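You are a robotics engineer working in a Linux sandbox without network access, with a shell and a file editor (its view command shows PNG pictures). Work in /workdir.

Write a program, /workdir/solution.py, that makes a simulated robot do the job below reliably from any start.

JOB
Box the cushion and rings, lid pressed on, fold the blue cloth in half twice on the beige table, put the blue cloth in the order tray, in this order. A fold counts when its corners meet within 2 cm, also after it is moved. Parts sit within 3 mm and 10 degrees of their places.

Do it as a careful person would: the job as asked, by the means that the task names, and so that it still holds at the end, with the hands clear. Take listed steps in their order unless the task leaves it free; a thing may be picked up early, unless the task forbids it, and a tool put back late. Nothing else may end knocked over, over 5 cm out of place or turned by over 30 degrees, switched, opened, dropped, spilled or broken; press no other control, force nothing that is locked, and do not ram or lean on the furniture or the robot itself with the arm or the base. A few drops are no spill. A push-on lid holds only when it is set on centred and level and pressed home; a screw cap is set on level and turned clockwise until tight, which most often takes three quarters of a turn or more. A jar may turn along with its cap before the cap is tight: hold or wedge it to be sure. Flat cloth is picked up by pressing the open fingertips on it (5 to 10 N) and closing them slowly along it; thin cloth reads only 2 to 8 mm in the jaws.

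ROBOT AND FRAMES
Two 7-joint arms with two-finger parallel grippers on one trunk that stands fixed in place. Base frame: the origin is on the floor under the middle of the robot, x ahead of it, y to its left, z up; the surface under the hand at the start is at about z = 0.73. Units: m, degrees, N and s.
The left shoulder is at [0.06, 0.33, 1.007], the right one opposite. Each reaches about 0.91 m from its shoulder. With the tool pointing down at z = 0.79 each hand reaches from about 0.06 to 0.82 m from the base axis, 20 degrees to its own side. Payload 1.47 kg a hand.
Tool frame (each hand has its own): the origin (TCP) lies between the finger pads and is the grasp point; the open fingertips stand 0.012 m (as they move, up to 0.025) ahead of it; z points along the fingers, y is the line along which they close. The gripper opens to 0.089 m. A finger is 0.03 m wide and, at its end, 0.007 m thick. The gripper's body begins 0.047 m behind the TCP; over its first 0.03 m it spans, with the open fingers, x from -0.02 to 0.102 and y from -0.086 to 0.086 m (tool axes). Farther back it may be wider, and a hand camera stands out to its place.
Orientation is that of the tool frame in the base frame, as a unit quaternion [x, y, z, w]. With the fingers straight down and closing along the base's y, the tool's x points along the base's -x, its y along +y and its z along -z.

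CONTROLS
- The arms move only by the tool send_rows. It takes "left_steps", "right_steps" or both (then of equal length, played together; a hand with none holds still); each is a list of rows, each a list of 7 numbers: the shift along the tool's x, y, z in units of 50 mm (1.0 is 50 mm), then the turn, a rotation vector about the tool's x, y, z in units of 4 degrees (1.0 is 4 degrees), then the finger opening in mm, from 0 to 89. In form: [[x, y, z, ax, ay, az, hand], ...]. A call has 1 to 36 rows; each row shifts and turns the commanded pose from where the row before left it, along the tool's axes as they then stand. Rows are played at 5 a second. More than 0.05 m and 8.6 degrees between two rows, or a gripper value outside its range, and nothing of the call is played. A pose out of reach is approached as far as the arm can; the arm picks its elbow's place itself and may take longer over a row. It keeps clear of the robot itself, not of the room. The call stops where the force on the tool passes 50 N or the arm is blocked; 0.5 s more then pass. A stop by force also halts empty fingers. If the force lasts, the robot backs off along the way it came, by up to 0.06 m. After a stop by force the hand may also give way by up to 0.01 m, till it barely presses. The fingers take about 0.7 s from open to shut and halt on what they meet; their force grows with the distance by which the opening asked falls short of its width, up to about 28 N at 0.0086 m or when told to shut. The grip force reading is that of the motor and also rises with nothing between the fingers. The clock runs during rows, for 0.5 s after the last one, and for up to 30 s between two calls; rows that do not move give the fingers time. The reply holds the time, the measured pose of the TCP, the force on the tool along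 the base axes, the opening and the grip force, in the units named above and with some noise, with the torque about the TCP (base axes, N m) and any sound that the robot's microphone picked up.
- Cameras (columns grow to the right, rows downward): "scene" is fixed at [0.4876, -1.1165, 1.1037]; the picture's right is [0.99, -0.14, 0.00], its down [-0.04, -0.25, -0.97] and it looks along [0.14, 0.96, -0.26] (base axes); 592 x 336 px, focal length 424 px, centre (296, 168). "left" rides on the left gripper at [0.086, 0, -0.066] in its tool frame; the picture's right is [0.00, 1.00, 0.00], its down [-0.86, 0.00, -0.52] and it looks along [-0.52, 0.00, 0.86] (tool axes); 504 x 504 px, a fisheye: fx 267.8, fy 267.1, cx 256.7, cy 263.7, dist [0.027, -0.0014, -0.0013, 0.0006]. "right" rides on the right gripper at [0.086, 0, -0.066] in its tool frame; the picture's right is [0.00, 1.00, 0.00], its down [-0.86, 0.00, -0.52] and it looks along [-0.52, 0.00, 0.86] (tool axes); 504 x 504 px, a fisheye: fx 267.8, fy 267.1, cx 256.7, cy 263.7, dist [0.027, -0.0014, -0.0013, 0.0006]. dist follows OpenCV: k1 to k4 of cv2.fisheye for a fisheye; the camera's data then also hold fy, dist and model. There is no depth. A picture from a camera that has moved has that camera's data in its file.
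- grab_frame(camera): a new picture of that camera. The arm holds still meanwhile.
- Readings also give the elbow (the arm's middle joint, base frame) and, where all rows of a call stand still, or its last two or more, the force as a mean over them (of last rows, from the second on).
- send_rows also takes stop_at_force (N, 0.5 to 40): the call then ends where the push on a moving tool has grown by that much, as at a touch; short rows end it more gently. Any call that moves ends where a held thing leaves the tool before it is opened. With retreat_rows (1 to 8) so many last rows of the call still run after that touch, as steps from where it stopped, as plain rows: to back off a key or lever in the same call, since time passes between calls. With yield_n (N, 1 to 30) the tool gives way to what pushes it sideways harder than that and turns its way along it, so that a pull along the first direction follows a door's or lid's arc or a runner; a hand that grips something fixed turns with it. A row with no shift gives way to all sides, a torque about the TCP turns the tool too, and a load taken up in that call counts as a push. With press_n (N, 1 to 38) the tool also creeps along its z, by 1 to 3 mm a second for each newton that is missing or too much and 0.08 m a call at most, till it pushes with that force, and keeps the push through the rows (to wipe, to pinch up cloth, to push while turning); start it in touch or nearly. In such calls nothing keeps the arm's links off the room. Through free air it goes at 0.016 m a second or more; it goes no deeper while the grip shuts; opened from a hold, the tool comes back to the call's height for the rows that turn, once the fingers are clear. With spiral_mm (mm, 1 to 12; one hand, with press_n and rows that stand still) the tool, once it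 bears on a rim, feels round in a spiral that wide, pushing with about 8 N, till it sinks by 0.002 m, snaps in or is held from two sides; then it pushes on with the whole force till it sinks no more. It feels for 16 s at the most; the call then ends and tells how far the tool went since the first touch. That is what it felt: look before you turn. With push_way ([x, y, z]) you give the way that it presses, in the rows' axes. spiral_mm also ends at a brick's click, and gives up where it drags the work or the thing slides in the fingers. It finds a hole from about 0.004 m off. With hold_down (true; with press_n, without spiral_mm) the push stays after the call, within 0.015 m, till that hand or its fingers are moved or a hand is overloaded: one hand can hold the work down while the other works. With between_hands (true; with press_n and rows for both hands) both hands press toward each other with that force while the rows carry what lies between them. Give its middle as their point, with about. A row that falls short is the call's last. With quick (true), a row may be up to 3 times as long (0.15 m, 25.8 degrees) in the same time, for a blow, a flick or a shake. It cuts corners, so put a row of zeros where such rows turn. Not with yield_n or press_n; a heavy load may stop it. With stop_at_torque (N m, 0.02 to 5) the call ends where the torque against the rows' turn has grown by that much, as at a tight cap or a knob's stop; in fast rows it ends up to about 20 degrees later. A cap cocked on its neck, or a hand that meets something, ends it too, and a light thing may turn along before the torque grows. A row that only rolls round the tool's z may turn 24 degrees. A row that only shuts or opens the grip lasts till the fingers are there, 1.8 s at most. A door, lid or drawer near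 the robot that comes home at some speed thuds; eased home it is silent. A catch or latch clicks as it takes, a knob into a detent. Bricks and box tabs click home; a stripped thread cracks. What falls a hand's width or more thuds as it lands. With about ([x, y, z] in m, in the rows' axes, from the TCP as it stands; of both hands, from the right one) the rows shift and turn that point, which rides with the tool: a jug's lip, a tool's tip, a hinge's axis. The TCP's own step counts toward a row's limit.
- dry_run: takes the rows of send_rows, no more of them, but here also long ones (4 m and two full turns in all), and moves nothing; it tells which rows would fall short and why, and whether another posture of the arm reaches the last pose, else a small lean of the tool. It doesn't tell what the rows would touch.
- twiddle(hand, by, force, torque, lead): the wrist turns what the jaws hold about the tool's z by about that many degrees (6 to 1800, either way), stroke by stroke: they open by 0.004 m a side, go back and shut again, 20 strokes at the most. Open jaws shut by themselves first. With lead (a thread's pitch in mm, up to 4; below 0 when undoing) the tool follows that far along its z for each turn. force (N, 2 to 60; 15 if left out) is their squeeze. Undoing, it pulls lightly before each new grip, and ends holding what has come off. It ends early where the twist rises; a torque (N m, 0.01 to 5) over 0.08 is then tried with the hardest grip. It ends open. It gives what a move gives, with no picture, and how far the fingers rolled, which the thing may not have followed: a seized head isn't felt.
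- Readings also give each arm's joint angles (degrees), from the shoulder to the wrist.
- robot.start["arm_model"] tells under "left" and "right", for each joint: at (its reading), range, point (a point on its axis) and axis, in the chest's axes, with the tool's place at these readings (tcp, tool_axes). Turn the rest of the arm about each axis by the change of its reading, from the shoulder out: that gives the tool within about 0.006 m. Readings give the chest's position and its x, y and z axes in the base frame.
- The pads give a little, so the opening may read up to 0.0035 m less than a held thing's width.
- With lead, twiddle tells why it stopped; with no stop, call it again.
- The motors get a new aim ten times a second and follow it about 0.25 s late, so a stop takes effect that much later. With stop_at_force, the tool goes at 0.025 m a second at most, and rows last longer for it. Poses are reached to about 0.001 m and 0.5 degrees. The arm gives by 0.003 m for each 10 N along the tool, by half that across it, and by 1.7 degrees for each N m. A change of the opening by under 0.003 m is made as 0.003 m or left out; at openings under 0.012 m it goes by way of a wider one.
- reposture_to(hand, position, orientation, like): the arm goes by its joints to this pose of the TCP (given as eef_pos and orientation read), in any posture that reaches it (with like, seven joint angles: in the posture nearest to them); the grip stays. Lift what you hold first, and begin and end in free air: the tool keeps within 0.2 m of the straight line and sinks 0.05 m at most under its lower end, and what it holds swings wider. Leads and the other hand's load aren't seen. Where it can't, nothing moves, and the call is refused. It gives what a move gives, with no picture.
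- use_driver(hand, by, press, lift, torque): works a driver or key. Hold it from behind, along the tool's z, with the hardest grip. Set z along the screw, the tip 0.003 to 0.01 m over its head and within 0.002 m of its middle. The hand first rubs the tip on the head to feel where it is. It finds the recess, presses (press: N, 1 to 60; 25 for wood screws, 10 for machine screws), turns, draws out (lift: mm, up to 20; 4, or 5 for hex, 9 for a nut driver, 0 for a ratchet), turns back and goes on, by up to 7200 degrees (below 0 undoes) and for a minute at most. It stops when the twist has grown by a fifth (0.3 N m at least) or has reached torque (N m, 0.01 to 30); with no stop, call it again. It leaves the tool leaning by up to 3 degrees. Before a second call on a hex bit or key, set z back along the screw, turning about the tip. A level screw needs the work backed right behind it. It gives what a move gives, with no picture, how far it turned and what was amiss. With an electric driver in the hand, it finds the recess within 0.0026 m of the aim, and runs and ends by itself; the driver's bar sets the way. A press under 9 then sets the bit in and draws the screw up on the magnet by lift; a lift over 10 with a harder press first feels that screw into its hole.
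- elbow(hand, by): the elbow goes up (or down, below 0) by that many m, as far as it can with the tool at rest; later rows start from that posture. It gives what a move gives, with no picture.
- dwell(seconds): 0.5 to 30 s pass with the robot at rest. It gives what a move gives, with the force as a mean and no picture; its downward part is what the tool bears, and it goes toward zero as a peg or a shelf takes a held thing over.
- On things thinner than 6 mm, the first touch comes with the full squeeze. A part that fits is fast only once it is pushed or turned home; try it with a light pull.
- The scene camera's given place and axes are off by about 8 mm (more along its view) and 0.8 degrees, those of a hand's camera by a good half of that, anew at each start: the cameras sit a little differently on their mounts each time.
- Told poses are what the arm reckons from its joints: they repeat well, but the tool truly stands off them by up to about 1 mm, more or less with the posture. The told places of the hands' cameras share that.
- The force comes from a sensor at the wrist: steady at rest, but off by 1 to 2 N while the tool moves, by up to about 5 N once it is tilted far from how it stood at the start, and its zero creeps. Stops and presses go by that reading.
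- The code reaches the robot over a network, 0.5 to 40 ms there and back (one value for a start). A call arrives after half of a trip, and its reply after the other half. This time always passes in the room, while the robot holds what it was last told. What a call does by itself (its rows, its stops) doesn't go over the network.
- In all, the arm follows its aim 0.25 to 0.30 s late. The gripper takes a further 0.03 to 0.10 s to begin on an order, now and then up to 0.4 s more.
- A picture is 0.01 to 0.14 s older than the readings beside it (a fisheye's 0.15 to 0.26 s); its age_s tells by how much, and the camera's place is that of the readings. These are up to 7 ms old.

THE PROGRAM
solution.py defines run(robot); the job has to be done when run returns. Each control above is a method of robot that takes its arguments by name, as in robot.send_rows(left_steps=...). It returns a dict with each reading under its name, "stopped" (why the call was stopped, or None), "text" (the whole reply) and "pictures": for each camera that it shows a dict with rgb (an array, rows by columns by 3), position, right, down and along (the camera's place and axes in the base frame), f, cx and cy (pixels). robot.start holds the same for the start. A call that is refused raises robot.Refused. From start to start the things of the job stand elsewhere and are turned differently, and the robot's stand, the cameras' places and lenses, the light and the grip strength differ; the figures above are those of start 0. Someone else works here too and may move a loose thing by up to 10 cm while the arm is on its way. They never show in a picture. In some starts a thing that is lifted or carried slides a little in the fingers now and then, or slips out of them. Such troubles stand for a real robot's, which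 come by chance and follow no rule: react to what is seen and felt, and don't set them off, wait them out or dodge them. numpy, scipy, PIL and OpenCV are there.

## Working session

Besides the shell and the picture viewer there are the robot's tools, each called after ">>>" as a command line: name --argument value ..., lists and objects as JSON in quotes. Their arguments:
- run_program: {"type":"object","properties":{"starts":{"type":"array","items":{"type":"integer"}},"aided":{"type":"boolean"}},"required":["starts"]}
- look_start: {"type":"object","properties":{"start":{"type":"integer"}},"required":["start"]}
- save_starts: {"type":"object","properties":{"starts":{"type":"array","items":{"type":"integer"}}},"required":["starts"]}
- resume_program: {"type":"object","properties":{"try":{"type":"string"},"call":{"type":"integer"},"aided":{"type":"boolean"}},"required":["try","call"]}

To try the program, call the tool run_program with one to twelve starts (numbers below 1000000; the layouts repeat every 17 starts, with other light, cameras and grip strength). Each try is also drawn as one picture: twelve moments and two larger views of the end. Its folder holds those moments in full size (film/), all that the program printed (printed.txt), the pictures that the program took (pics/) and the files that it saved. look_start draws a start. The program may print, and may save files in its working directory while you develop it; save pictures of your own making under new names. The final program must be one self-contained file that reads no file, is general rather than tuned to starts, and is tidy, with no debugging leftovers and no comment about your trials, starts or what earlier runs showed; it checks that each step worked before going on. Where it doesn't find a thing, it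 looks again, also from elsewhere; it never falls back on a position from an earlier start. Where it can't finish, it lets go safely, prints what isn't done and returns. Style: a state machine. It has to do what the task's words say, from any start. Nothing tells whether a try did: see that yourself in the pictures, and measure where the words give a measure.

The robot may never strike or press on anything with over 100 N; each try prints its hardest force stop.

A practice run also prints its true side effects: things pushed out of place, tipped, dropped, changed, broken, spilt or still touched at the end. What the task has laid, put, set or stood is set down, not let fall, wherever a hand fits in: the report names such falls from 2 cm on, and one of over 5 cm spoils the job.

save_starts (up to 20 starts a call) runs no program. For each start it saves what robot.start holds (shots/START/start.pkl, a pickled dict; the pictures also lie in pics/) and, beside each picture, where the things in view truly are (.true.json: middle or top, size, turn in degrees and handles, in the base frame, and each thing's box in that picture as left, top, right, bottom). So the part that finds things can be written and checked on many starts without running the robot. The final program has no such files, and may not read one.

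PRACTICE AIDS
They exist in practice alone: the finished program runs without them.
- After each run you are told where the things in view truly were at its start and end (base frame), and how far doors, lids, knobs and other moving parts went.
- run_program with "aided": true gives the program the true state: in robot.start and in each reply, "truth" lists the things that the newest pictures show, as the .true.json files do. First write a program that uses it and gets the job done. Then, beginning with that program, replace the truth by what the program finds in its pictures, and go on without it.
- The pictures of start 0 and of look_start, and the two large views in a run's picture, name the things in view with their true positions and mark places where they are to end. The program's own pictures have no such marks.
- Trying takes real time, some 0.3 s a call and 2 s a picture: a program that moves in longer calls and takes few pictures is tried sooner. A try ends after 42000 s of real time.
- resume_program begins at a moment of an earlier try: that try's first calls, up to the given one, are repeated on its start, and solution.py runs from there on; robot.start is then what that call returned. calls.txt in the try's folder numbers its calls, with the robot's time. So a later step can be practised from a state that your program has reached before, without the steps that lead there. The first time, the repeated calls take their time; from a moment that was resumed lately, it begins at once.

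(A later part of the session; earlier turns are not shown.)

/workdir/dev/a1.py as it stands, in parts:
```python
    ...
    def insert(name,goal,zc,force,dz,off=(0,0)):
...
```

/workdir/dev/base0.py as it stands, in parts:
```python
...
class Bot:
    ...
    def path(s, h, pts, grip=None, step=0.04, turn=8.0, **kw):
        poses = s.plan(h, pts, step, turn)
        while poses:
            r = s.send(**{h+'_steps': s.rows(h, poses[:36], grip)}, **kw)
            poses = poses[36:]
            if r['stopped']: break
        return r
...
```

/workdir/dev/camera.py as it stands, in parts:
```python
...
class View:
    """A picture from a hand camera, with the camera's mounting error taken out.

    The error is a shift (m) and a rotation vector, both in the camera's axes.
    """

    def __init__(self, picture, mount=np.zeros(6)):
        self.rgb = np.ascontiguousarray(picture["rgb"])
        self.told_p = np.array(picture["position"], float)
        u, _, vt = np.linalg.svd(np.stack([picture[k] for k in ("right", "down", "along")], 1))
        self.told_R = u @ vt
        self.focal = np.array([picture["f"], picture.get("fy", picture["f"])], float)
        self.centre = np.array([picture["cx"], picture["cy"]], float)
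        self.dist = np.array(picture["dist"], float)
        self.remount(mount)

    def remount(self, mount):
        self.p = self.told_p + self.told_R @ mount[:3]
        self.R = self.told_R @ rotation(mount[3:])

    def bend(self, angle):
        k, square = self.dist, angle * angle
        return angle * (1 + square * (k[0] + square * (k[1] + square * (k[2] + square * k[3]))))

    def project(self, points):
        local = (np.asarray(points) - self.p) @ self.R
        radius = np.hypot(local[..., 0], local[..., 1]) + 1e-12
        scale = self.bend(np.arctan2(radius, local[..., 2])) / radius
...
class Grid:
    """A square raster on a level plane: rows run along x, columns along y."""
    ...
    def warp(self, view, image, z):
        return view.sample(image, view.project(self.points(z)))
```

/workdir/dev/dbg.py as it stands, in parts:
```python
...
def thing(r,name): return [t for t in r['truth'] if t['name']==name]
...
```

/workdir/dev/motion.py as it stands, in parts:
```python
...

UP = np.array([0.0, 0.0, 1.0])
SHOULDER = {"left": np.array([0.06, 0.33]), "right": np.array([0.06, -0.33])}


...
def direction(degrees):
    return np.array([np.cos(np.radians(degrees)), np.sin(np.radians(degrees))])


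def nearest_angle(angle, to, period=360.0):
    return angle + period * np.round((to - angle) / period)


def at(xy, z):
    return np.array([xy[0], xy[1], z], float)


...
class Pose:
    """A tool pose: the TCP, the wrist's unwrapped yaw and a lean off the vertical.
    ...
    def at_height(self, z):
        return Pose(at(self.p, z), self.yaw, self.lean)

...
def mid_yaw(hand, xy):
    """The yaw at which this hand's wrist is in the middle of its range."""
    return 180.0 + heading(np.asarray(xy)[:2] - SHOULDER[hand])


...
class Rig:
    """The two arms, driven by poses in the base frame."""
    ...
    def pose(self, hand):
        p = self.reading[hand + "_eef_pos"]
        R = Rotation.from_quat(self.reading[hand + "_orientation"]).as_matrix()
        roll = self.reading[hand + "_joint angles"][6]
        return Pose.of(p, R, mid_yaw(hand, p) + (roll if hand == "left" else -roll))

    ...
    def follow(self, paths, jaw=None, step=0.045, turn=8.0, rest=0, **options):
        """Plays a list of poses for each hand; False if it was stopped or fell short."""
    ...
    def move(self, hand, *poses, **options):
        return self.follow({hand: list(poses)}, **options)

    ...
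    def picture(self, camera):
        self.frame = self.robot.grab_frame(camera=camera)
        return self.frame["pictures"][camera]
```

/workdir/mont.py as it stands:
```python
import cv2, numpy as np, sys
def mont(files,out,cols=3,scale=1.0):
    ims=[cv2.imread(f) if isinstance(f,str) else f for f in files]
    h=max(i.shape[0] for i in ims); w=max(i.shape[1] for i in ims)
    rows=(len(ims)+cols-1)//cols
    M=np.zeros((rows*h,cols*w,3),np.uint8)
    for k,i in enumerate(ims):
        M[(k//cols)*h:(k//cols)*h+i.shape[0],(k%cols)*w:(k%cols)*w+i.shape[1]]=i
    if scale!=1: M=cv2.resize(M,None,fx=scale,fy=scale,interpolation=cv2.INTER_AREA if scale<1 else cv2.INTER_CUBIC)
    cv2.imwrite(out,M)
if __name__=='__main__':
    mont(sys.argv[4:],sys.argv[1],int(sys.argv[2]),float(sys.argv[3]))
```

View /workdir/v/a.png

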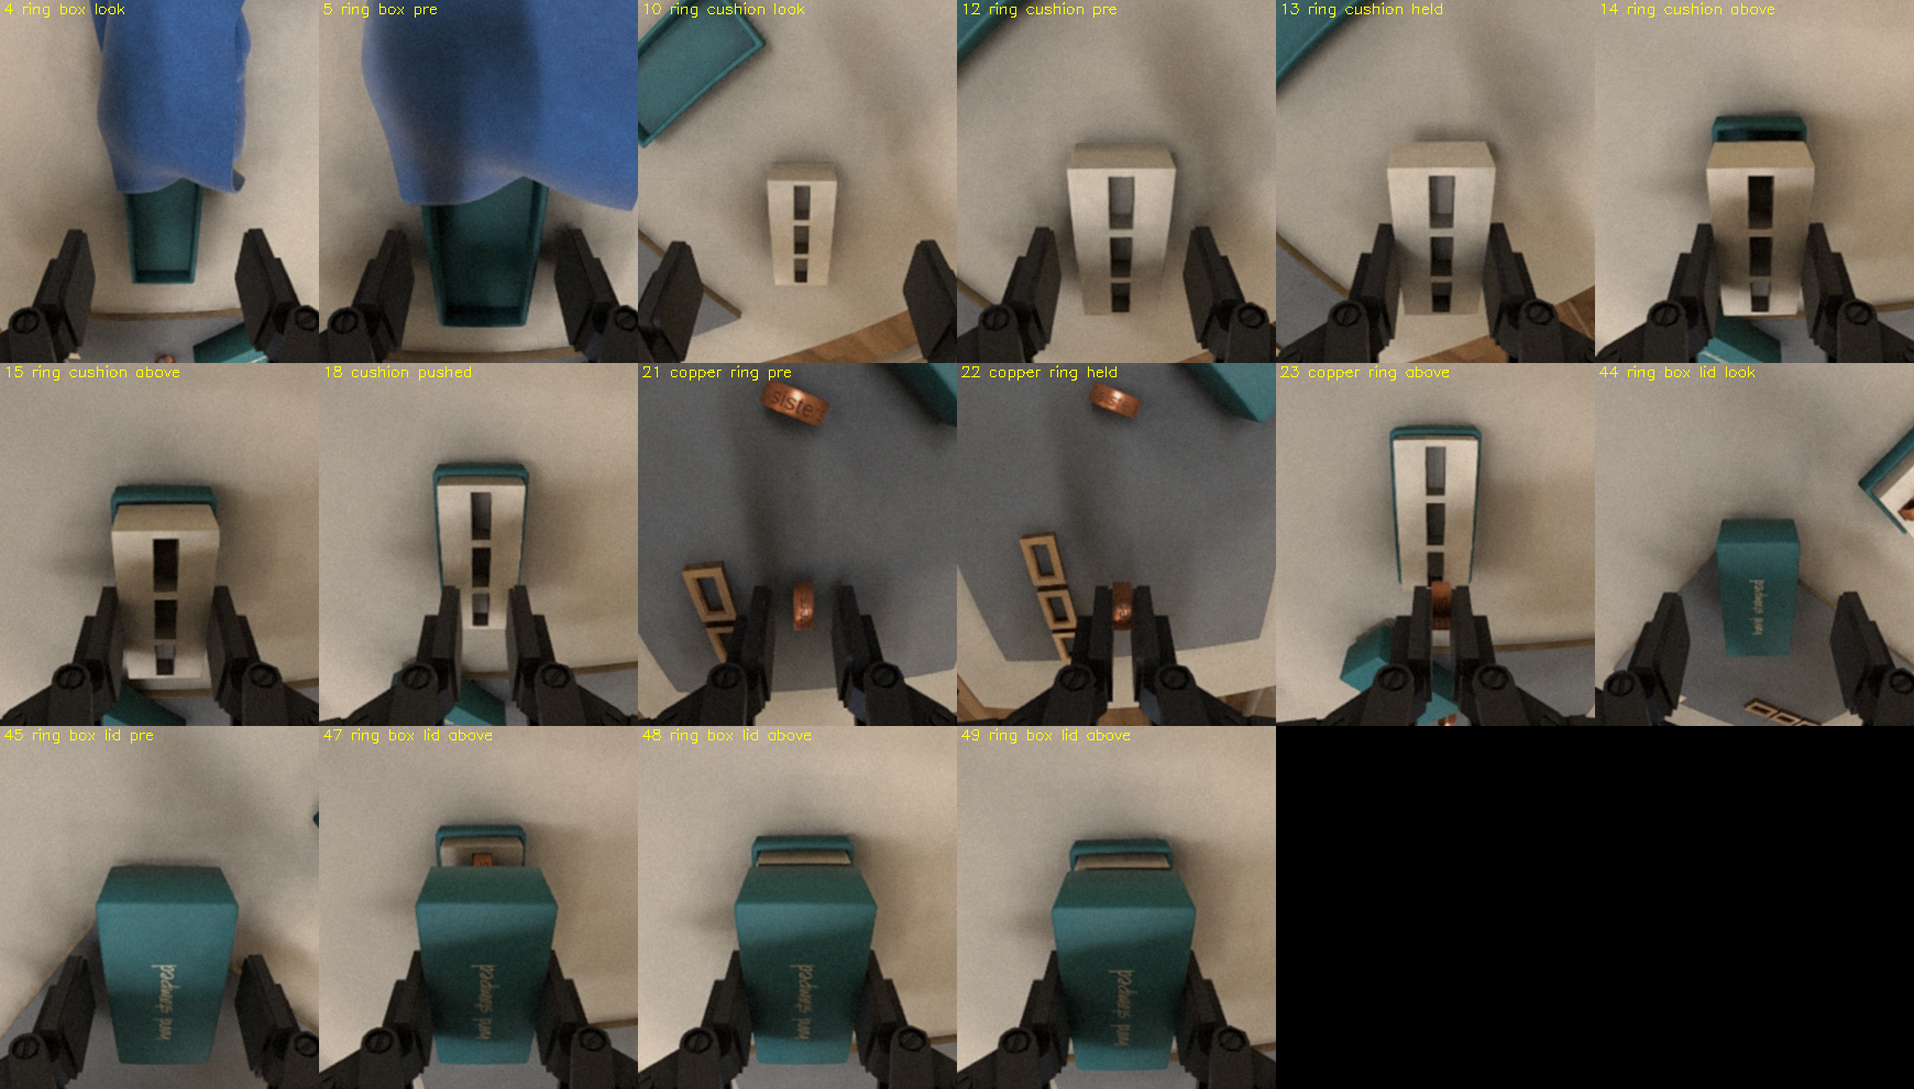

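```bash
cd /workdir && rm -f v/a.png && cat > dev/a2.py <<'EOF'
H='right'
def run(robot):
    import sys; sys.stdout=open('log.txt','w',1)
    b=Rig(robot); data=[]; rng=np.random.default_rng(int(abs(robot.start['right_eef_pos'][0])*1e4))
    def snap(tag):
        pic=b.picture(H); data.append((tag,pic,b.frame.get('truth'),{k:v for k,v in b.reading.items() if k not in('pictures','truth','text')})); return b.frame
    b.follow({'left':[Pose([0.32,0.33,1.0],180)],H:[Pose([0.42,-0.33,1.03],180)]},rest=2); print(b.reading['stopped'])
    T=snap('survey0')['truth']
    b.move(H,Pose([0.50,-0.12,1.03],180),rest=2); T2=snap('survey1')['truth']
    for t in T2:
        if 'centre' in t and not any(q['name']==t['name'] and 'centre' in q and np.linalg.norm(np.array(q['centre'])-t['centre'])<0.02 for q in T): T.append(t)
    for t in T:
        if t['name'] not in('ring box','ring box lid','ring cushion','copper ring') or t['centre'][2]<0.7: continue
        c=np.array(t['centre']); yaw=nearest_angle(t['yaw'],mid_yaw(H,c),180); y0=yaw+rng.uniform(-15,15)*(4 if 'copper' in t['name'] else 1)
        b.move(H,b.pose(H).at_height(0.85),Pose(at(c[:2]+0.07*direction(y0)+rng.uniform(-0.008,0.008,2),0.84),y0),jaw=89,rest=2); F=snap(t['name']+' look')
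        t=min(thing(F,t['name']) or [t],key=lambda q:np.linalg.norm(np.array(q['centre'])-c)); c=np.array(t['centre'])
        b.move(H,Pose(at(c,0.84),yaw),Pose(at(c,t['foot_top_z'][1]+0.04),yaw),jaw=t['size'][1]*1000+20,step=0.03,rest=2); snap(t['name']+' pre')
    pickle.dump(data,open('a2.pkl','wb'))
EOF
cat dev/motion.py dev/camera.py dev/dbg.py dev/a2.py > solution.py
```

```text
(no output)
```

>>> run_program --starts '[18,19,20,23,24,25,27,28,30,33]' --aided true

```text
start 18: the program ran to its end; ended at 44 s after 28 calls; force stops 0; side effects: none; picture: runs/012_start18/film.png
truly, at the start (base frame, m): ring box middle [0.389, -0.129, 0.746], turned -106.0 degrees; ring cushion middle [0.358, -0.028, 0.742], turned -17.0 degrees; copper ring middle [0.392, -0.258, 0.75], turned -29.0 degrees; copper ring middle [0.292, -0.219, 0.75], turned -93.0 degrees; copper ring middle [0.496, -0.242, 0.741], turned 1.0 degrees; ring box lid middle [0.288, -0.15, 0.754], turned -17.0 degrees; blue cloth middle [0.454, 0.051, 0.746], its own corners [[0.51, -0.028, 0.731], [0.457, 0.06, 0.731], [0.365, 0.16, 0.731], [0.518, 0.037, 0.731]], 28% lying open; beige table top [0.596, 0.102, 0.73], turned 90.0 degrees; order tray top [0.419, 0.434, 0.734], turned -73.0 degrees; grey work board middle [0.361, -0.256, 0.737], turned -87.0 degrees
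truly, at the end (base frame, m): ring box middle [0.389, -0.129, 0.746], turned -106.0 degrees; ring cushion middle [0.358, -0.028, 0.742], turned -17.0 degrees; copper ring middle [0.392, -0.258, 0.75], turned -29.0 degrees; copper ring middle [0.292, -0.219, 0.75], turned -93.0 degrees; copper ring middle [0.496, -0.242, 0.741], turned 1.0 degrees; ring box lid middle [0.288, -0.15, 0.754], turned -17.0 degrees; blue cloth middle [0.454, 0.051, 0.746], its own corners [[0.51, -0.028, 0.731], [0.457, 0.06, 0.731], [0.365, 0.16, 0.731], [0.518, 0.037, 0.731]], 28% lying open; beige table top [0.596, 0.102, 0.73], turned 90.0 degrees; order tray top [0.419, 0.434, 0.734], turned -73.0 degrees; grey work board middle [0.361, -0.256, 0.737], turned -87.0 degrees; order tray middle [0.419, 0.434, 0.744], turned -73.0 degrees

start 19: the program ran to its end; ended at 43 s after 28 calls; force stops 0; side effects: none; picture: runs/012_start19/film.png
truly, at the start (base frame, m): ring box middle [0.422, -0.08, 0.747], turned 107.0 degrees; ring cushion middle [0.402, -0.2, 0.751], turned -42.0 degrees; copper ring middle [0.492, -0.164, 0.75], turned -36.0 degrees; copper ring middle [0.514, -0.086, 0.75], turned -63.0 degrees; copper ring middle [0.607, 0.03, 0.741], turned 71.0 degrees; ring box lid middle [0.624, -0.122, 0.751], turned 79.0 degrees; blue cloth middle [0.522, 0.2, 0.747], its own corners [[0.576, 0.117, 0.733], [0.513, 0.198, 0.731], [0.444, 0.309, 0.731], [0.566, 0.224, 0.731]], 24% lying open; beige table top [0.696, 0.202, 0.73], turned 90.0 degrees; order tray top [0.48, 0.528, 0.734], turned -116.0 degrees; grey work board middle [0.498, -0.155, 0.737], turned -86.0 degrees
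truly, at the end (base frame, m): ring box middle [0.422, -0.08, 0.747], turned 107.0 degrees; ring cushion middle [0.402, -0.2, 0.751], turned -42.0 degrees; copper ring middle [0.492, -0.164, 0.75], turned -36.0 degrees; copper ring middle [0.514, -0.086, 0.75], turned -63.0 degrees; copper ring middle [0.607, 0.03, 0.741], turned 71.0 degrees; ring box lid middle [0.624, -0.122, 0.751], turned 79.0 degrees; blue cloth middle [0.522, 0.2, 0.747], its own corners [[0.576, 0.117, 0.733], [0.513, 0.198, 0.731], [0.444, 0.309, 0.731], [0.566, 0.224, 0.731]], 24% lying open; beige table top [0.696, 0.202, 0.73], turned 90.0 degrees; order tray top [0.48, 0.528, 0.734], turned -116.0 degrees; grey work board middle [0.498, -0.155, 0.737], turned -86.0 degrees; black work board middle [0.736, -0.093, 0.516], turned -90.0 degrees; order tray middle [0.48, 0.528, 0.744], turned -116.0 degrees

start 20: the program ran to its end; ended at 37 s after 28 calls; force stops 0; side effects: none; picture: runs/012_start20/film.png
truly, at the start (base frame, m): ring box middle [0.292, -0.216, 0.747], turned 126.0 degrees; ring cushion middle [0.439, -0.122, 0.751], turned -162.0 degrees; copper ring middle [0.392, -0.191, 0.75], turned 118.0 degrees; copper ring middle [0.266, -0.353, 0.741], turned -18.0 degrees; copper ring middle [0.324, -0.357, 0.741], turned 132.0 degrees; ring box lid middle [0.292, -0.05, 0.754], turned -125.0 degrees; blue cloth middle [0.431, 0.129, 0.746], its own corners [[0.494, 0.043, 0.731], [0.43, 0.132, 0.731], [0.338, 0.237, 0.731], [0.498, 0.132, 0.731]], 28% lying open; beige table top [0.596, 0.152, 0.73], turned 90.0 degrees; order tray top [0.382, 0.446, 0.734], turned -100.0 degrees; grey work board middle [0.377, -0.156, 0.737], turned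 -75.0 degrees; order tray middle [0.382, 0.446, 0.744], turned -100.0 degrees
truly, at the end (base frame, m): ring box middle [0.292, -0.216, 0.747], turned 126.0 degrees; ring cushion middle [0.439, -0.122, 0.751], turned -162.0 degrees; copper ring middle [0.392, -0.191, 0.75], turned 118.0 degrees; copper ring middle [0.266, -0.353, 0.741], turned -18.0 degrees; copper ring middle [0.324, -0.357, 0.741], turned 132.0 degrees; ring box lid middle [0.292, -0.05, 0.754], turned -125.0 degrees; blue cloth middle [0.431, 0.129, 0.746], its own corners [[0.494, 0.043, 0.731], [0.43, 0.132, 0.731], [0.338, 0.237, 0.731], [0.498, 0.132, 0.731]], 28% lying open; beige table top [0.596, 0.152, 0.73], turned 90.0 degrees; order tray top [0.382, 0.446, 0.734], turned -100.0 degrees; grey work board middle [0.377, -0.156, 0.737], turned -75.0 degrees; order tray middle [0.382, 0.446, 0.744], turned -100.0 degrees

start 23: the program ran to its end; ended at 40 s after 28 calls; force stops 0; side effects: none; picture: runs/012_start23/film.png
truly, at the start (base frame, m): ring box middle [0.279, -0.35, 0.746], turned -136.0 degrees; ring cushion middle [0.51, -0.154, 0.747], turned 5.0 degrees; copper ring middle [0.422, -0.285, 0.75], turned 96.0 degrees; copper ring middle [0.625, -0.269, 0.741], turned 15.0 degrees; copper ring middle [0.642, -0.191, 0.741], turned 126.0 degrees; ring box lid middle [0.486, -0.357, 0.752], turned 169.0 degrees; blue cloth middle [0.421, 0.054, 0.745], its own corners [[0.494, -0.011, 0.731], [0.436, 0.084, 0.731], [0.286, 0.116, 0.739], [0.498, 0.039, 0.731]], 27% lying open; beige table top [0.646, 0.102, 0.73], turned 90.0 degrees; order tray top [0.442, 0.418, 0.734], turned -122.0 degrees; grey work board middle [0.379, -0.242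, 0.737], turned -85.0 degrees; order tray middle [0.442, 0.418, 0.744], turned -122.0 degrees
truly, at the end (base frame, m): ring box middle [0.279, -0.35, 0.746], turned -136.0 degrees; ring cushion middle [0.51, -0.154, 0.747], turned 5.0 degrees; copper ring middle [0.422, -0.285, 0.75], turned 96.0 degrees; copper ring middle [0.625, -0.269, 0.741], turned 15.0 degrees; copper ring middle [0.642, -0.191, 0.741], turned 126.0 degrees; ring box lid middle [0.486, -0.357, 0.752], turned 169.0 degrees; blue cloth middle [0.421, 0.054, 0.745], its own corners [[0.494, -0.011, 0.731], [0.436, 0.084, 0.731], [0.286, 0.116, 0.739], [0.498, 0.039, 0.731]], 27% lying open; beige table top [0.646, 0.102, 0.73], turned 90.0 degrees; order tray top [0.442, 0.418, 0.734], turned -122.0 degrees; grey work board middle [0.379, -0.242, 0.737], turned -85.0 degrees; order tray middle [0.442, 0.418, 0.744], turned -122.0 degrees; brass cube middle [0.624, -0.348, 0.521], turned -90.0 degrees; white bead middle [0.686, -0.348, 0.519], turned -90.0 degrees; black work board middle [0.686, -0.193, 0.516], turned -90.0 degrees; loop cap middle [0.758, -0.318, 0.527], turned -90.0 degrees

start 24: the program ran to its end; ended at 37 s after 28 calls; force stops 0; side effects: none; picture: runs/012_start24/film.png
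truly, at the start (base frame, m): ring box middle [0.479, -0.032, 0.738], turned 5.0 degrees; ring cushion middle [0.529, -0.284, 0.747], turned -161.0 degrees; copper ring middle [0.385, -0.2, 0.75], turned -110.0 degrees; copper ring middle [0.526, -0.119, 0.741], turned -130.0 degrees; copper ring middle [0.311, -0.214, 0.75], turned 80.0 degrees; ring box lid middle [0.51, -0.215, 0.751], turned 177.0 degrees; blue cloth middle [0.482, 0.215, 0.746], its own corners [[0.531, 0.117, 0.731], [0.491, 0.215, 0.731], [0.406, 0.355, 0.731], [0.553, 0.213, 0.731]], 26% lying open; beige table top [0.646, 0.152, 0.73], turned 90.0 degrees; order tray top [0.44, 0.492, 0.734], turned -105.0 degrees; order tray middle [0.44, 0.492, 0.744], turned -105.0 degrees; grey work board middle [0.38, -0.213, 0.737], turned -84.0 degrees
truly, at the end (base frame, m): ring box middle [0.479, -0.032, 0.738], turned 5.0 degrees; ring cushion middle [0.529, -0.284, 0.747], turned -161.0 degrees; copper ring middle [0.385, -0.2, 0.75], turned -110.0 degrees; copper ring middle [0.526, -0.119, 0.741], turned -130.0 degrees; copper ring middle [0.311, -0.214, 0.75], turned 80.0 degrees; ring box lid middle [0.51, -0.215, 0.751], turned 177.0 degrees; blue cloth middle [0.482, 0.215, 0.746], its own corners [[0.531, 0.117, 0.731], [0.491, 0.215, 0.731], [0.406, 0.355, 0.731], [0.553, 0.213, 0.731]], 26% lying open; beige table top [0.646, 0.152, 0.73], turned 90.0 degrees; order tray top [0.44, 0.492, 0.734], turned -105.0 degrees; grey work board middle [0.38, -0.213, 0.737], turned -84.0 degrees; brass cube middle [0.624, -0.298, 0.521], turned -90.0 degrees; order tray middle [0.44, 0.492, 0.744], turned -105.0 degrees; white bead middle [0.686, -0.298, 0.519], turned -90.0 degrees;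 black work board middle [0.686, -0.143, 0.516], turned -90.0 degrees

start 25: the program ran to its end; ended at 37 s after 28 calls; force stops 0; side effects: none; picture: runs/012_start25/film.png
truly, at the start (base frame, m): ring box middle [0.622, -0.084, 0.744], turned 16.0 degrees; ring cushion middle [0.443, -0.346, 0.742], turned 151.0 degrees; copper ring middle [0.515, -0.189, 0.75], turned 81.0 degrees; copper ring middle [0.401, -0.079, 0.75], turned -85.0 degrees; copper ring middle [0.511, -0.086, 0.75], turned 179.0 degrees; ring box lid middle [0.64, -0.166, 0.751], turned 18.0 degrees; blue cloth middle [0.474, 0.145, 0.747], its own corners [[0.54, 0.068, 0.732], [0.479, 0.16, 0.731], [0.395, 0.243, 0.731], [0.532, 0.136, 0.731]], 26% lying open; beige table top [0.696, 0.152, 0.73], turned 90.0 degrees; order tray top [0.529, 0.445, 0.734], turned -113.0 degrees; grey work board middle [0.503, -0.155, 0.737], turned -86.0 degrees; order tray middle [0.529, 0.445, 0.744], turned -113.0 degrees
truly, at the end (base frame, m): ring box middle [0.622, -0.084, 0.744], turned 16.0 degrees; ring cushion middle [0.443, -0.346, 0.742], turned 151.0 degrees; copper ring middle [0.515, -0.189, 0.75], turned 81.0 degrees; copper ring middle [0.401, -0.079, 0.75], turned -85.0 degrees; copper ring middle [0.511, -0.086, 0.75], turned 179.0 degrees; ring box lid middle [0.64, -0.166, 0.751], turned 18.0 degrees; blue cloth middle [0.474, 0.145, 0.747], its own corners [[0.54, 0.068, 0.732], [0.479, 0.16, 0.731], [0.395, 0.243, 0.731], [0.532, 0.136, 0.731]], 26% lying open; beige table top [0.696, 0.152, 0.73], turned 90.0 degrees; order tray top [0.529, 0.445, 0.734], turned -113.0 degrees; grey work board middle [0.503, -0.155, 0.737], turned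 -86.0 degrees; black work board middle [0.736, -0.143, 0.516], turned -90.0 degrees; white bead middle [0.736, -0.298, 0.519], turned -90.0 degrees; loop cap middle [0.808, -0.268, 0.527], turned -90.0 degrees; order tray middle [0.529, 0.445, 0.744], turned -113.0 degrees

start 27: the program ran to its end; ended at 41 s after 28 calls; force stops 0; side effects: none; picture: runs/012_start27/film.png
truly, at the start (base frame, m): ring box middle [0.318, -0.051, 0.744], turned 85.0 degrees; ring cushion middle [0.414, -0.12, 0.751], turned 57.0 degrees; copper ring middle [0.338, -0.242, 0.75], turned -15.0 degrees; copper ring middle [0.256, -0.358, 0.741], turned 74.0 degrees; copper ring middle [0.516, -0.136, 0.741], turned 127.0 degrees; ring box lid middle [0.455, -0.275, 0.754], turned 4.0 degrees; blue cloth middle [0.398, 0.106, 0.747], its own corners [[0.469, 0.035, 0.731], [0.389, 0.109, 0.731], [0.284, 0.161, 0.731], [0.457, 0.086, 0.732]], 24% lying open; beige table top [0.596, 0.152, 0.73], turned 90.0 degrees; order tray top [0.383, 0.49, 0.734], turned -94.0 degrees; grey work board middle [0.361, -0.2, 0.737], turned -93.0 degrees; order tray middle [0.383, 0.49, 0.744], turned -94.0 degrees
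truly, at the end (base frame, m): ring box middle [0.318, -0.051, 0.744], turned 85.0 degrees; ring cushion middle [0.414, -0.12, 0.751], turned 57.0 degrees; copper ring middle [0.338, -0.242, 0.75], turned -15.0 degrees; copper ring middle [0.256, -0.358, 0.741], turned 74.0 degrees; copper ring middle [0.516, -0.136, 0.741], turned 127.0 degrees; ring box lid middle [0.455, -0.275, 0.754], turned 4.0 degrees; blue cloth middle [0.398, 0.106, 0.747], its own corners [[0.469, 0.035, 0.731], [0.389, 0.109, 0.731], [0.284, 0.161, 0.731], [0.457, 0.086, 0.732]], 24% lying open; beige table top [0.596, 0.152, 0.73], turned 90.0 degrees; order tray top [0.383, 0.49, 0.734], turned -94.0 degrees; grey work board middle [0.361, -0.2, 0.737], turned -93.0 degrees; brass cube middle [0.574, -0.298, 0.521], turned -90.0 degrees; order tray middle [0.383, 0.49, 0.744], turned -94.0 degrees; white bead middle [0.636, -0.298, 0.519], turned -90.0 degrees; black work board middle [0.636, -0.143, 0.516], turned -90.0 degrees

start 28: the program ran to its end; ended at 47 s after 28 calls; force stops 0; side effects: none; picture: runs/012_start28/film.png
truly, at the start (base frame, m): ring box middle [0.493, 0.011, 0.738], turned 90.0 degrees; ring cushion middle [0.314, -0.353, 0.748], turned -90.0 degrees; copper ring middle [0.429, -0.248, 0.75], turned -112.0 degrees; copper ring middle [0.591, -0.12, 0.741], turned 145.0 degrees; copper ring middle [0.471, -0.173, 0.75], turned 156.0 degrees; ring box lid middle [0.306, -0.172, 0.752], turned 80.0 degrees; blue cloth middle [0.404, 0.126, 0.746], its own corners [[0.448, 0.034, 0.731], [0.415, 0.13, 0.731], [0.313, 0.252, 0.731], [0.457, 0.09, 0.731]], 27% lying open; beige table top [0.646, 0.102, 0.73], turned 90.0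 degrees; order tray top [0.433, 0.381, 0.734], turned -98.0 degrees; order tray middle [0.433, 0.381, 0.744], turned -98.0 degrees; grey work board middle [0.419, -0.211, 0.737], turned -87.0 degrees
truly, at the end (base frame, m): ring box middle [0.493, 0.011, 0.738], turned 90.0 degrees; ring cushion middle [0.314, -0.353, 0.748], turned -90.0 degrees; copper ring middle [0.429, -0.248, 0.75], turned -112.0 degrees; copper ring middle [0.591, -0.12, 0.741], turned 145.0 degrees; copper ring middle [0.471, -0.173, 0.75], turned 156.0 degrees; ring box lid middle [0.306, -0.172, 0.752], turned 80.0 degrees; blue cloth middle [0.404, 0.126, 0.746], its own corners [[0.448, 0.034, 0.731], [0.415, 0.13, 0.731], [0.313, 0.252, 0.731], [0.457, 0.09, 0.731]], 27% lying open; beige table top [0.646, 0.102, 0.73], turned 90.0 degrees; order tray top [0.433, 0.381, 0.734], turned -98.0 degrees; grey work board middle [0.419, -0.211, 0.737], turned -87.0 degrees; order tray middle [0.433, 0.381, 0.744], turned -98.0 degrees

start 30: the program ran to its end; ended at 39 s after 28 calls; force stops 0; side effects: none; picture: runs/012_start30/film.png
truly, at the start (base frame, m): ring box middle [0.554, -0.224, 0.738], turned 30.0 degrees; ring cushion middle [0.348, 0.099, 0.742], turned -22.0 degrees; copper ring middle [0.335, -0.171, 0.75], turned -167.0 degrees; copper ring middle [0.355, -0.265, 0.75], turned 149.0 degrees; copper ring middle [0.434, -0.266, 0.75], turned -52.0 degrees; ring box lid middle [0.266, -0.253, 0.753], turned -94.0 degrees; blue cloth middle [0.4, 0.226, 0.745], its own corners [[0.44, 0.129, 0.731], [0.41, 0.233, 0.731], [0.346, 0.345, 0.731], [0.478, 0.196, 0.731]], 29% lying open; beige table top [0.596, 0.202, 0.73], turned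 90.0 degrees; order tray top [0.414, 0.532, 0.734], turned -112.0 degrees; grey work board middle [0.356, -0.163, 0.737], turned -89.0 degrees; order tray middle [0.414, 0.532, 0.744], turned -112.0 degrees
truly, at the end (base frame, m): ring box middle [0.554, -0.224, 0.738], turned 30.0 degrees; ring cushion middle [0.348, 0.099, 0.742], turned -22.0 degrees; copper ring middle [0.335, -0.171, 0.75], turned -167.0 degrees; copper ring middle [0.355, -0.265, 0.75], turned 149.0 degrees; copper ring middle [0.434, -0.266, 0.75], turned -52.0 degrees; ring box lid middle [0.266, -0.253, 0.753], turned -94.0 degrees; blue cloth middle [0.4, 0.226, 0.745], its own corners [[0.44, 0.129, 0.731], [0.41, 0.233, 0.731], [0.346, 0.345, 0.731], [0.478, 0.196, 0.731]], 29% lying open; beige table top [0.596, 0.202, 0.73], turned 90.0 degrees; order tray top [0.414, 0.532, 0.734], turned -112.0 degrees; grey work board middle [0.356, -0.163, 0.737], turned -89.0 degrees; order tray middle [0.414, 0.532, 0.744], turned -112.0 degrees

start 33: the program ran to its end; ended at 41 s after 28 calls; force stops 0; side effects: none; picture: runs/012_start33/film.png
truly, at the start (base frame, m): ring box middle [0.319, -0.091, 0.747], turned -8.0 degrees; ring cushion middle [0.502, -0.052, 0.75], turned 45.0 degrees; copper ring middle [0.368, -0.207, 0.75], turned -85.0 degrees; copper ring middle [0.33, -0.26, 0.75], turned 154.0 degrees; copper ring middle [0.324, -0.336, 0.741], turned -120.0 degrees; ring box lid middle [0.624, -0.234, 0.745], turned 150.0 degrees; blue cloth middle [0.414, 0.175, 0.746], its own corners [[0.485, 0.106, 0.731], [0.417, 0.185, 0.731], [0.295, 0.23, 0.731], [0.475, 0.168, 0.731]], 25% lying open; beige table top [0.646, 0.152, 0.73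], turned 90.0 degrees; order tray top [0.443, 0.501, 0.734], turned -86.0 degrees; grey work board middle [0.406, -0.177, 0.737], turned -85.0 degrees; order tray middle [0.443, 0.501, 0.744], turned -86.0 degrees
truly, at the end (base frame, m): ring box middle [0.319, -0.091, 0.747], turned -8.0 degrees; ring cushion middle [0.502, -0.052, 0.75], turned 45.0 degrees; copper ring middle [0.368, -0.207, 0.75], turned -85.0 degrees; copper ring middle [0.33, -0.26, 0.75], turned 154.0 degrees; copper ring middle [0.324, -0.336, 0.741], turned -120.0 degrees; ring box lid middle [0.624, -0.234, 0.745], turned 150.0 degrees; blue cloth middle [0.414, 0.175, 0.746], its own corners [[0.485, 0.106, 0.731], [0.417, 0.185, 0.731], [0.295, 0.23, 0.731], [0.475, 0.168, 0.731]], 25% lying open; beige table top [0.646, 0.152, 0.73], turned 90.0 degrees; order tray top [0.443, 0.501, 0.734], turned -86.0 degrees; grey work board middle [0.406, -0.177, 0.737], turned -85.0 degrees; brass cube middle [0.624, -0.298, 0.521], turned -90.0 degrees; white bead middle [0.686, -0.298, 0.519], turned -90.0 degrees; black work board middle [0.686, -0.143, 0.516], turned -90.0 degrees; order tray middle [0.443, 0.501, 0.744], turned -86.0 degrees
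```

```bash
cd /workdir
python3 - <<'EOF'
s=open('/workdir/dev/camera.py').read()
s=s.replace('''        self.remount(mount)

    def remount''','''        self.remount(mount)
        self.colour = self.rgb.astype(np.float32) / self.table_colour()
        logs = np.log(cv2.GaussianBlur(self.colour, (0, 0), 0.8) + 0.025)
        self.level = logs[..., 1]
        self.green = logs[..., 1] - logs[..., 0]
        self.blue = logs[..., 2] - logs[..., 1]

    def table_colour(self):
        """The bare table's colour: that of the brighter part of what lies under the camera."""
        pixels = Grid(self.p, 0.2, 0.004).warp(self, self.rgb, TABLE_Z).reshape(-1, 3).astype(np.float32)
        return np.median(pixels[pixels.sum(1) >= np.percentile(pixels.sum(1), 70)], axis=0) + 1

    def remount''')
s=s.replace('''    The error is a shift (m) and a rotation vector, both in the camera's axes.
''','''    The error is a shift (m) and a rotation vector, both in the camera's axes.
    Colours are taken against the table's: level is the log of the brightness,
    green that of green over red, and blue that of blue over green.
''')
open('/workdir/dev/camera.py','w').write(s)
m=open('/workdir/dev/motion.py').read()
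m=m.replace('UP = np.array([0.0, 0.0, 1.0])\n','UP = np.array([0.0, 0.0, 1.0])\nTABLE_Z = 0.73\n')
open('/workdir/dev/motion.py','w').write(m)
EOF
cat > dev/t_c2.py <<'EOF'
import sys; sys.path.insert(0,'/workdir')
import pickle, json, glob
exec(open('dev/motion.py').read()); exec(open('dev/camera.py').read())
from mont import mont
ims=[]
for f in sorted(glob.glob('runs/012*/a2.pkl')):
    d=pickle.load(open(f,'rb')); C=np.array([View(x[1]).table_colour() for x in d]); L=np.log(C)
    print(f[9:16],C[0].round(),'sd lum %.3f g-r %.3f b-g %.3f'%(L[:,1].std(),(L[:,1]-L[:,0]).std(),(L[:,2]-L[:,1]).std()))
    if f[14:16] in('20','25','30','33'):
        v=View(d[0][1]); g=Grid([0.43,-0.2],0.24,0.001); J=lambda a:cv2.applyColorMap(np.clip(a*255,0,255).astype(np.uint8),cv2.COLORMAP_JET)
        ims+=[g.warp(v,v.rgb,0.745)[...,::-1],J(g.warp(v,v.green,0.745)/1.4+0.5),J(g.warp(v,v.blue,0.745)/1.0+0.5)]
mont(ims,'v/a.png',6,0.68)
EOF
python3 dev/t_c2.py
```

```text
start18 [173. 161. 132.] sd lum 0.125 g-r 0.013 b-g 0.036
start19 [163. 146. 121.] sd lum 0.124 g-r 0.008 b-g 0.009
start20 [213. 194. 160.] sd lum 0.153 g-r 0.009 b-g 0.006
start23 [228. 200. 163.] sd lum 0.156 g-r 0.012 b-g 0.020
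start24 [152. 136. 114.] sd lum 0.162 g-r 0.016 b-g 0.025
start25 [193. 169. 136.] sd lum 0.087 g-r 0.005 b-g 0.009
start27 [189. 167. 132.] sd lum 0.106 g-r 0.009 b-g 0.018
start28 [207. 184. 153.] sd lum 0.146 g-r 0.012 b-g 0.023
start30 [163. 144. 119.] sd lum 0.141 g-r 0.014 b-g 0.022
start33 [215. 191. 157.] sd lum 0.131 g-r 0.012 b-g 0.019
```

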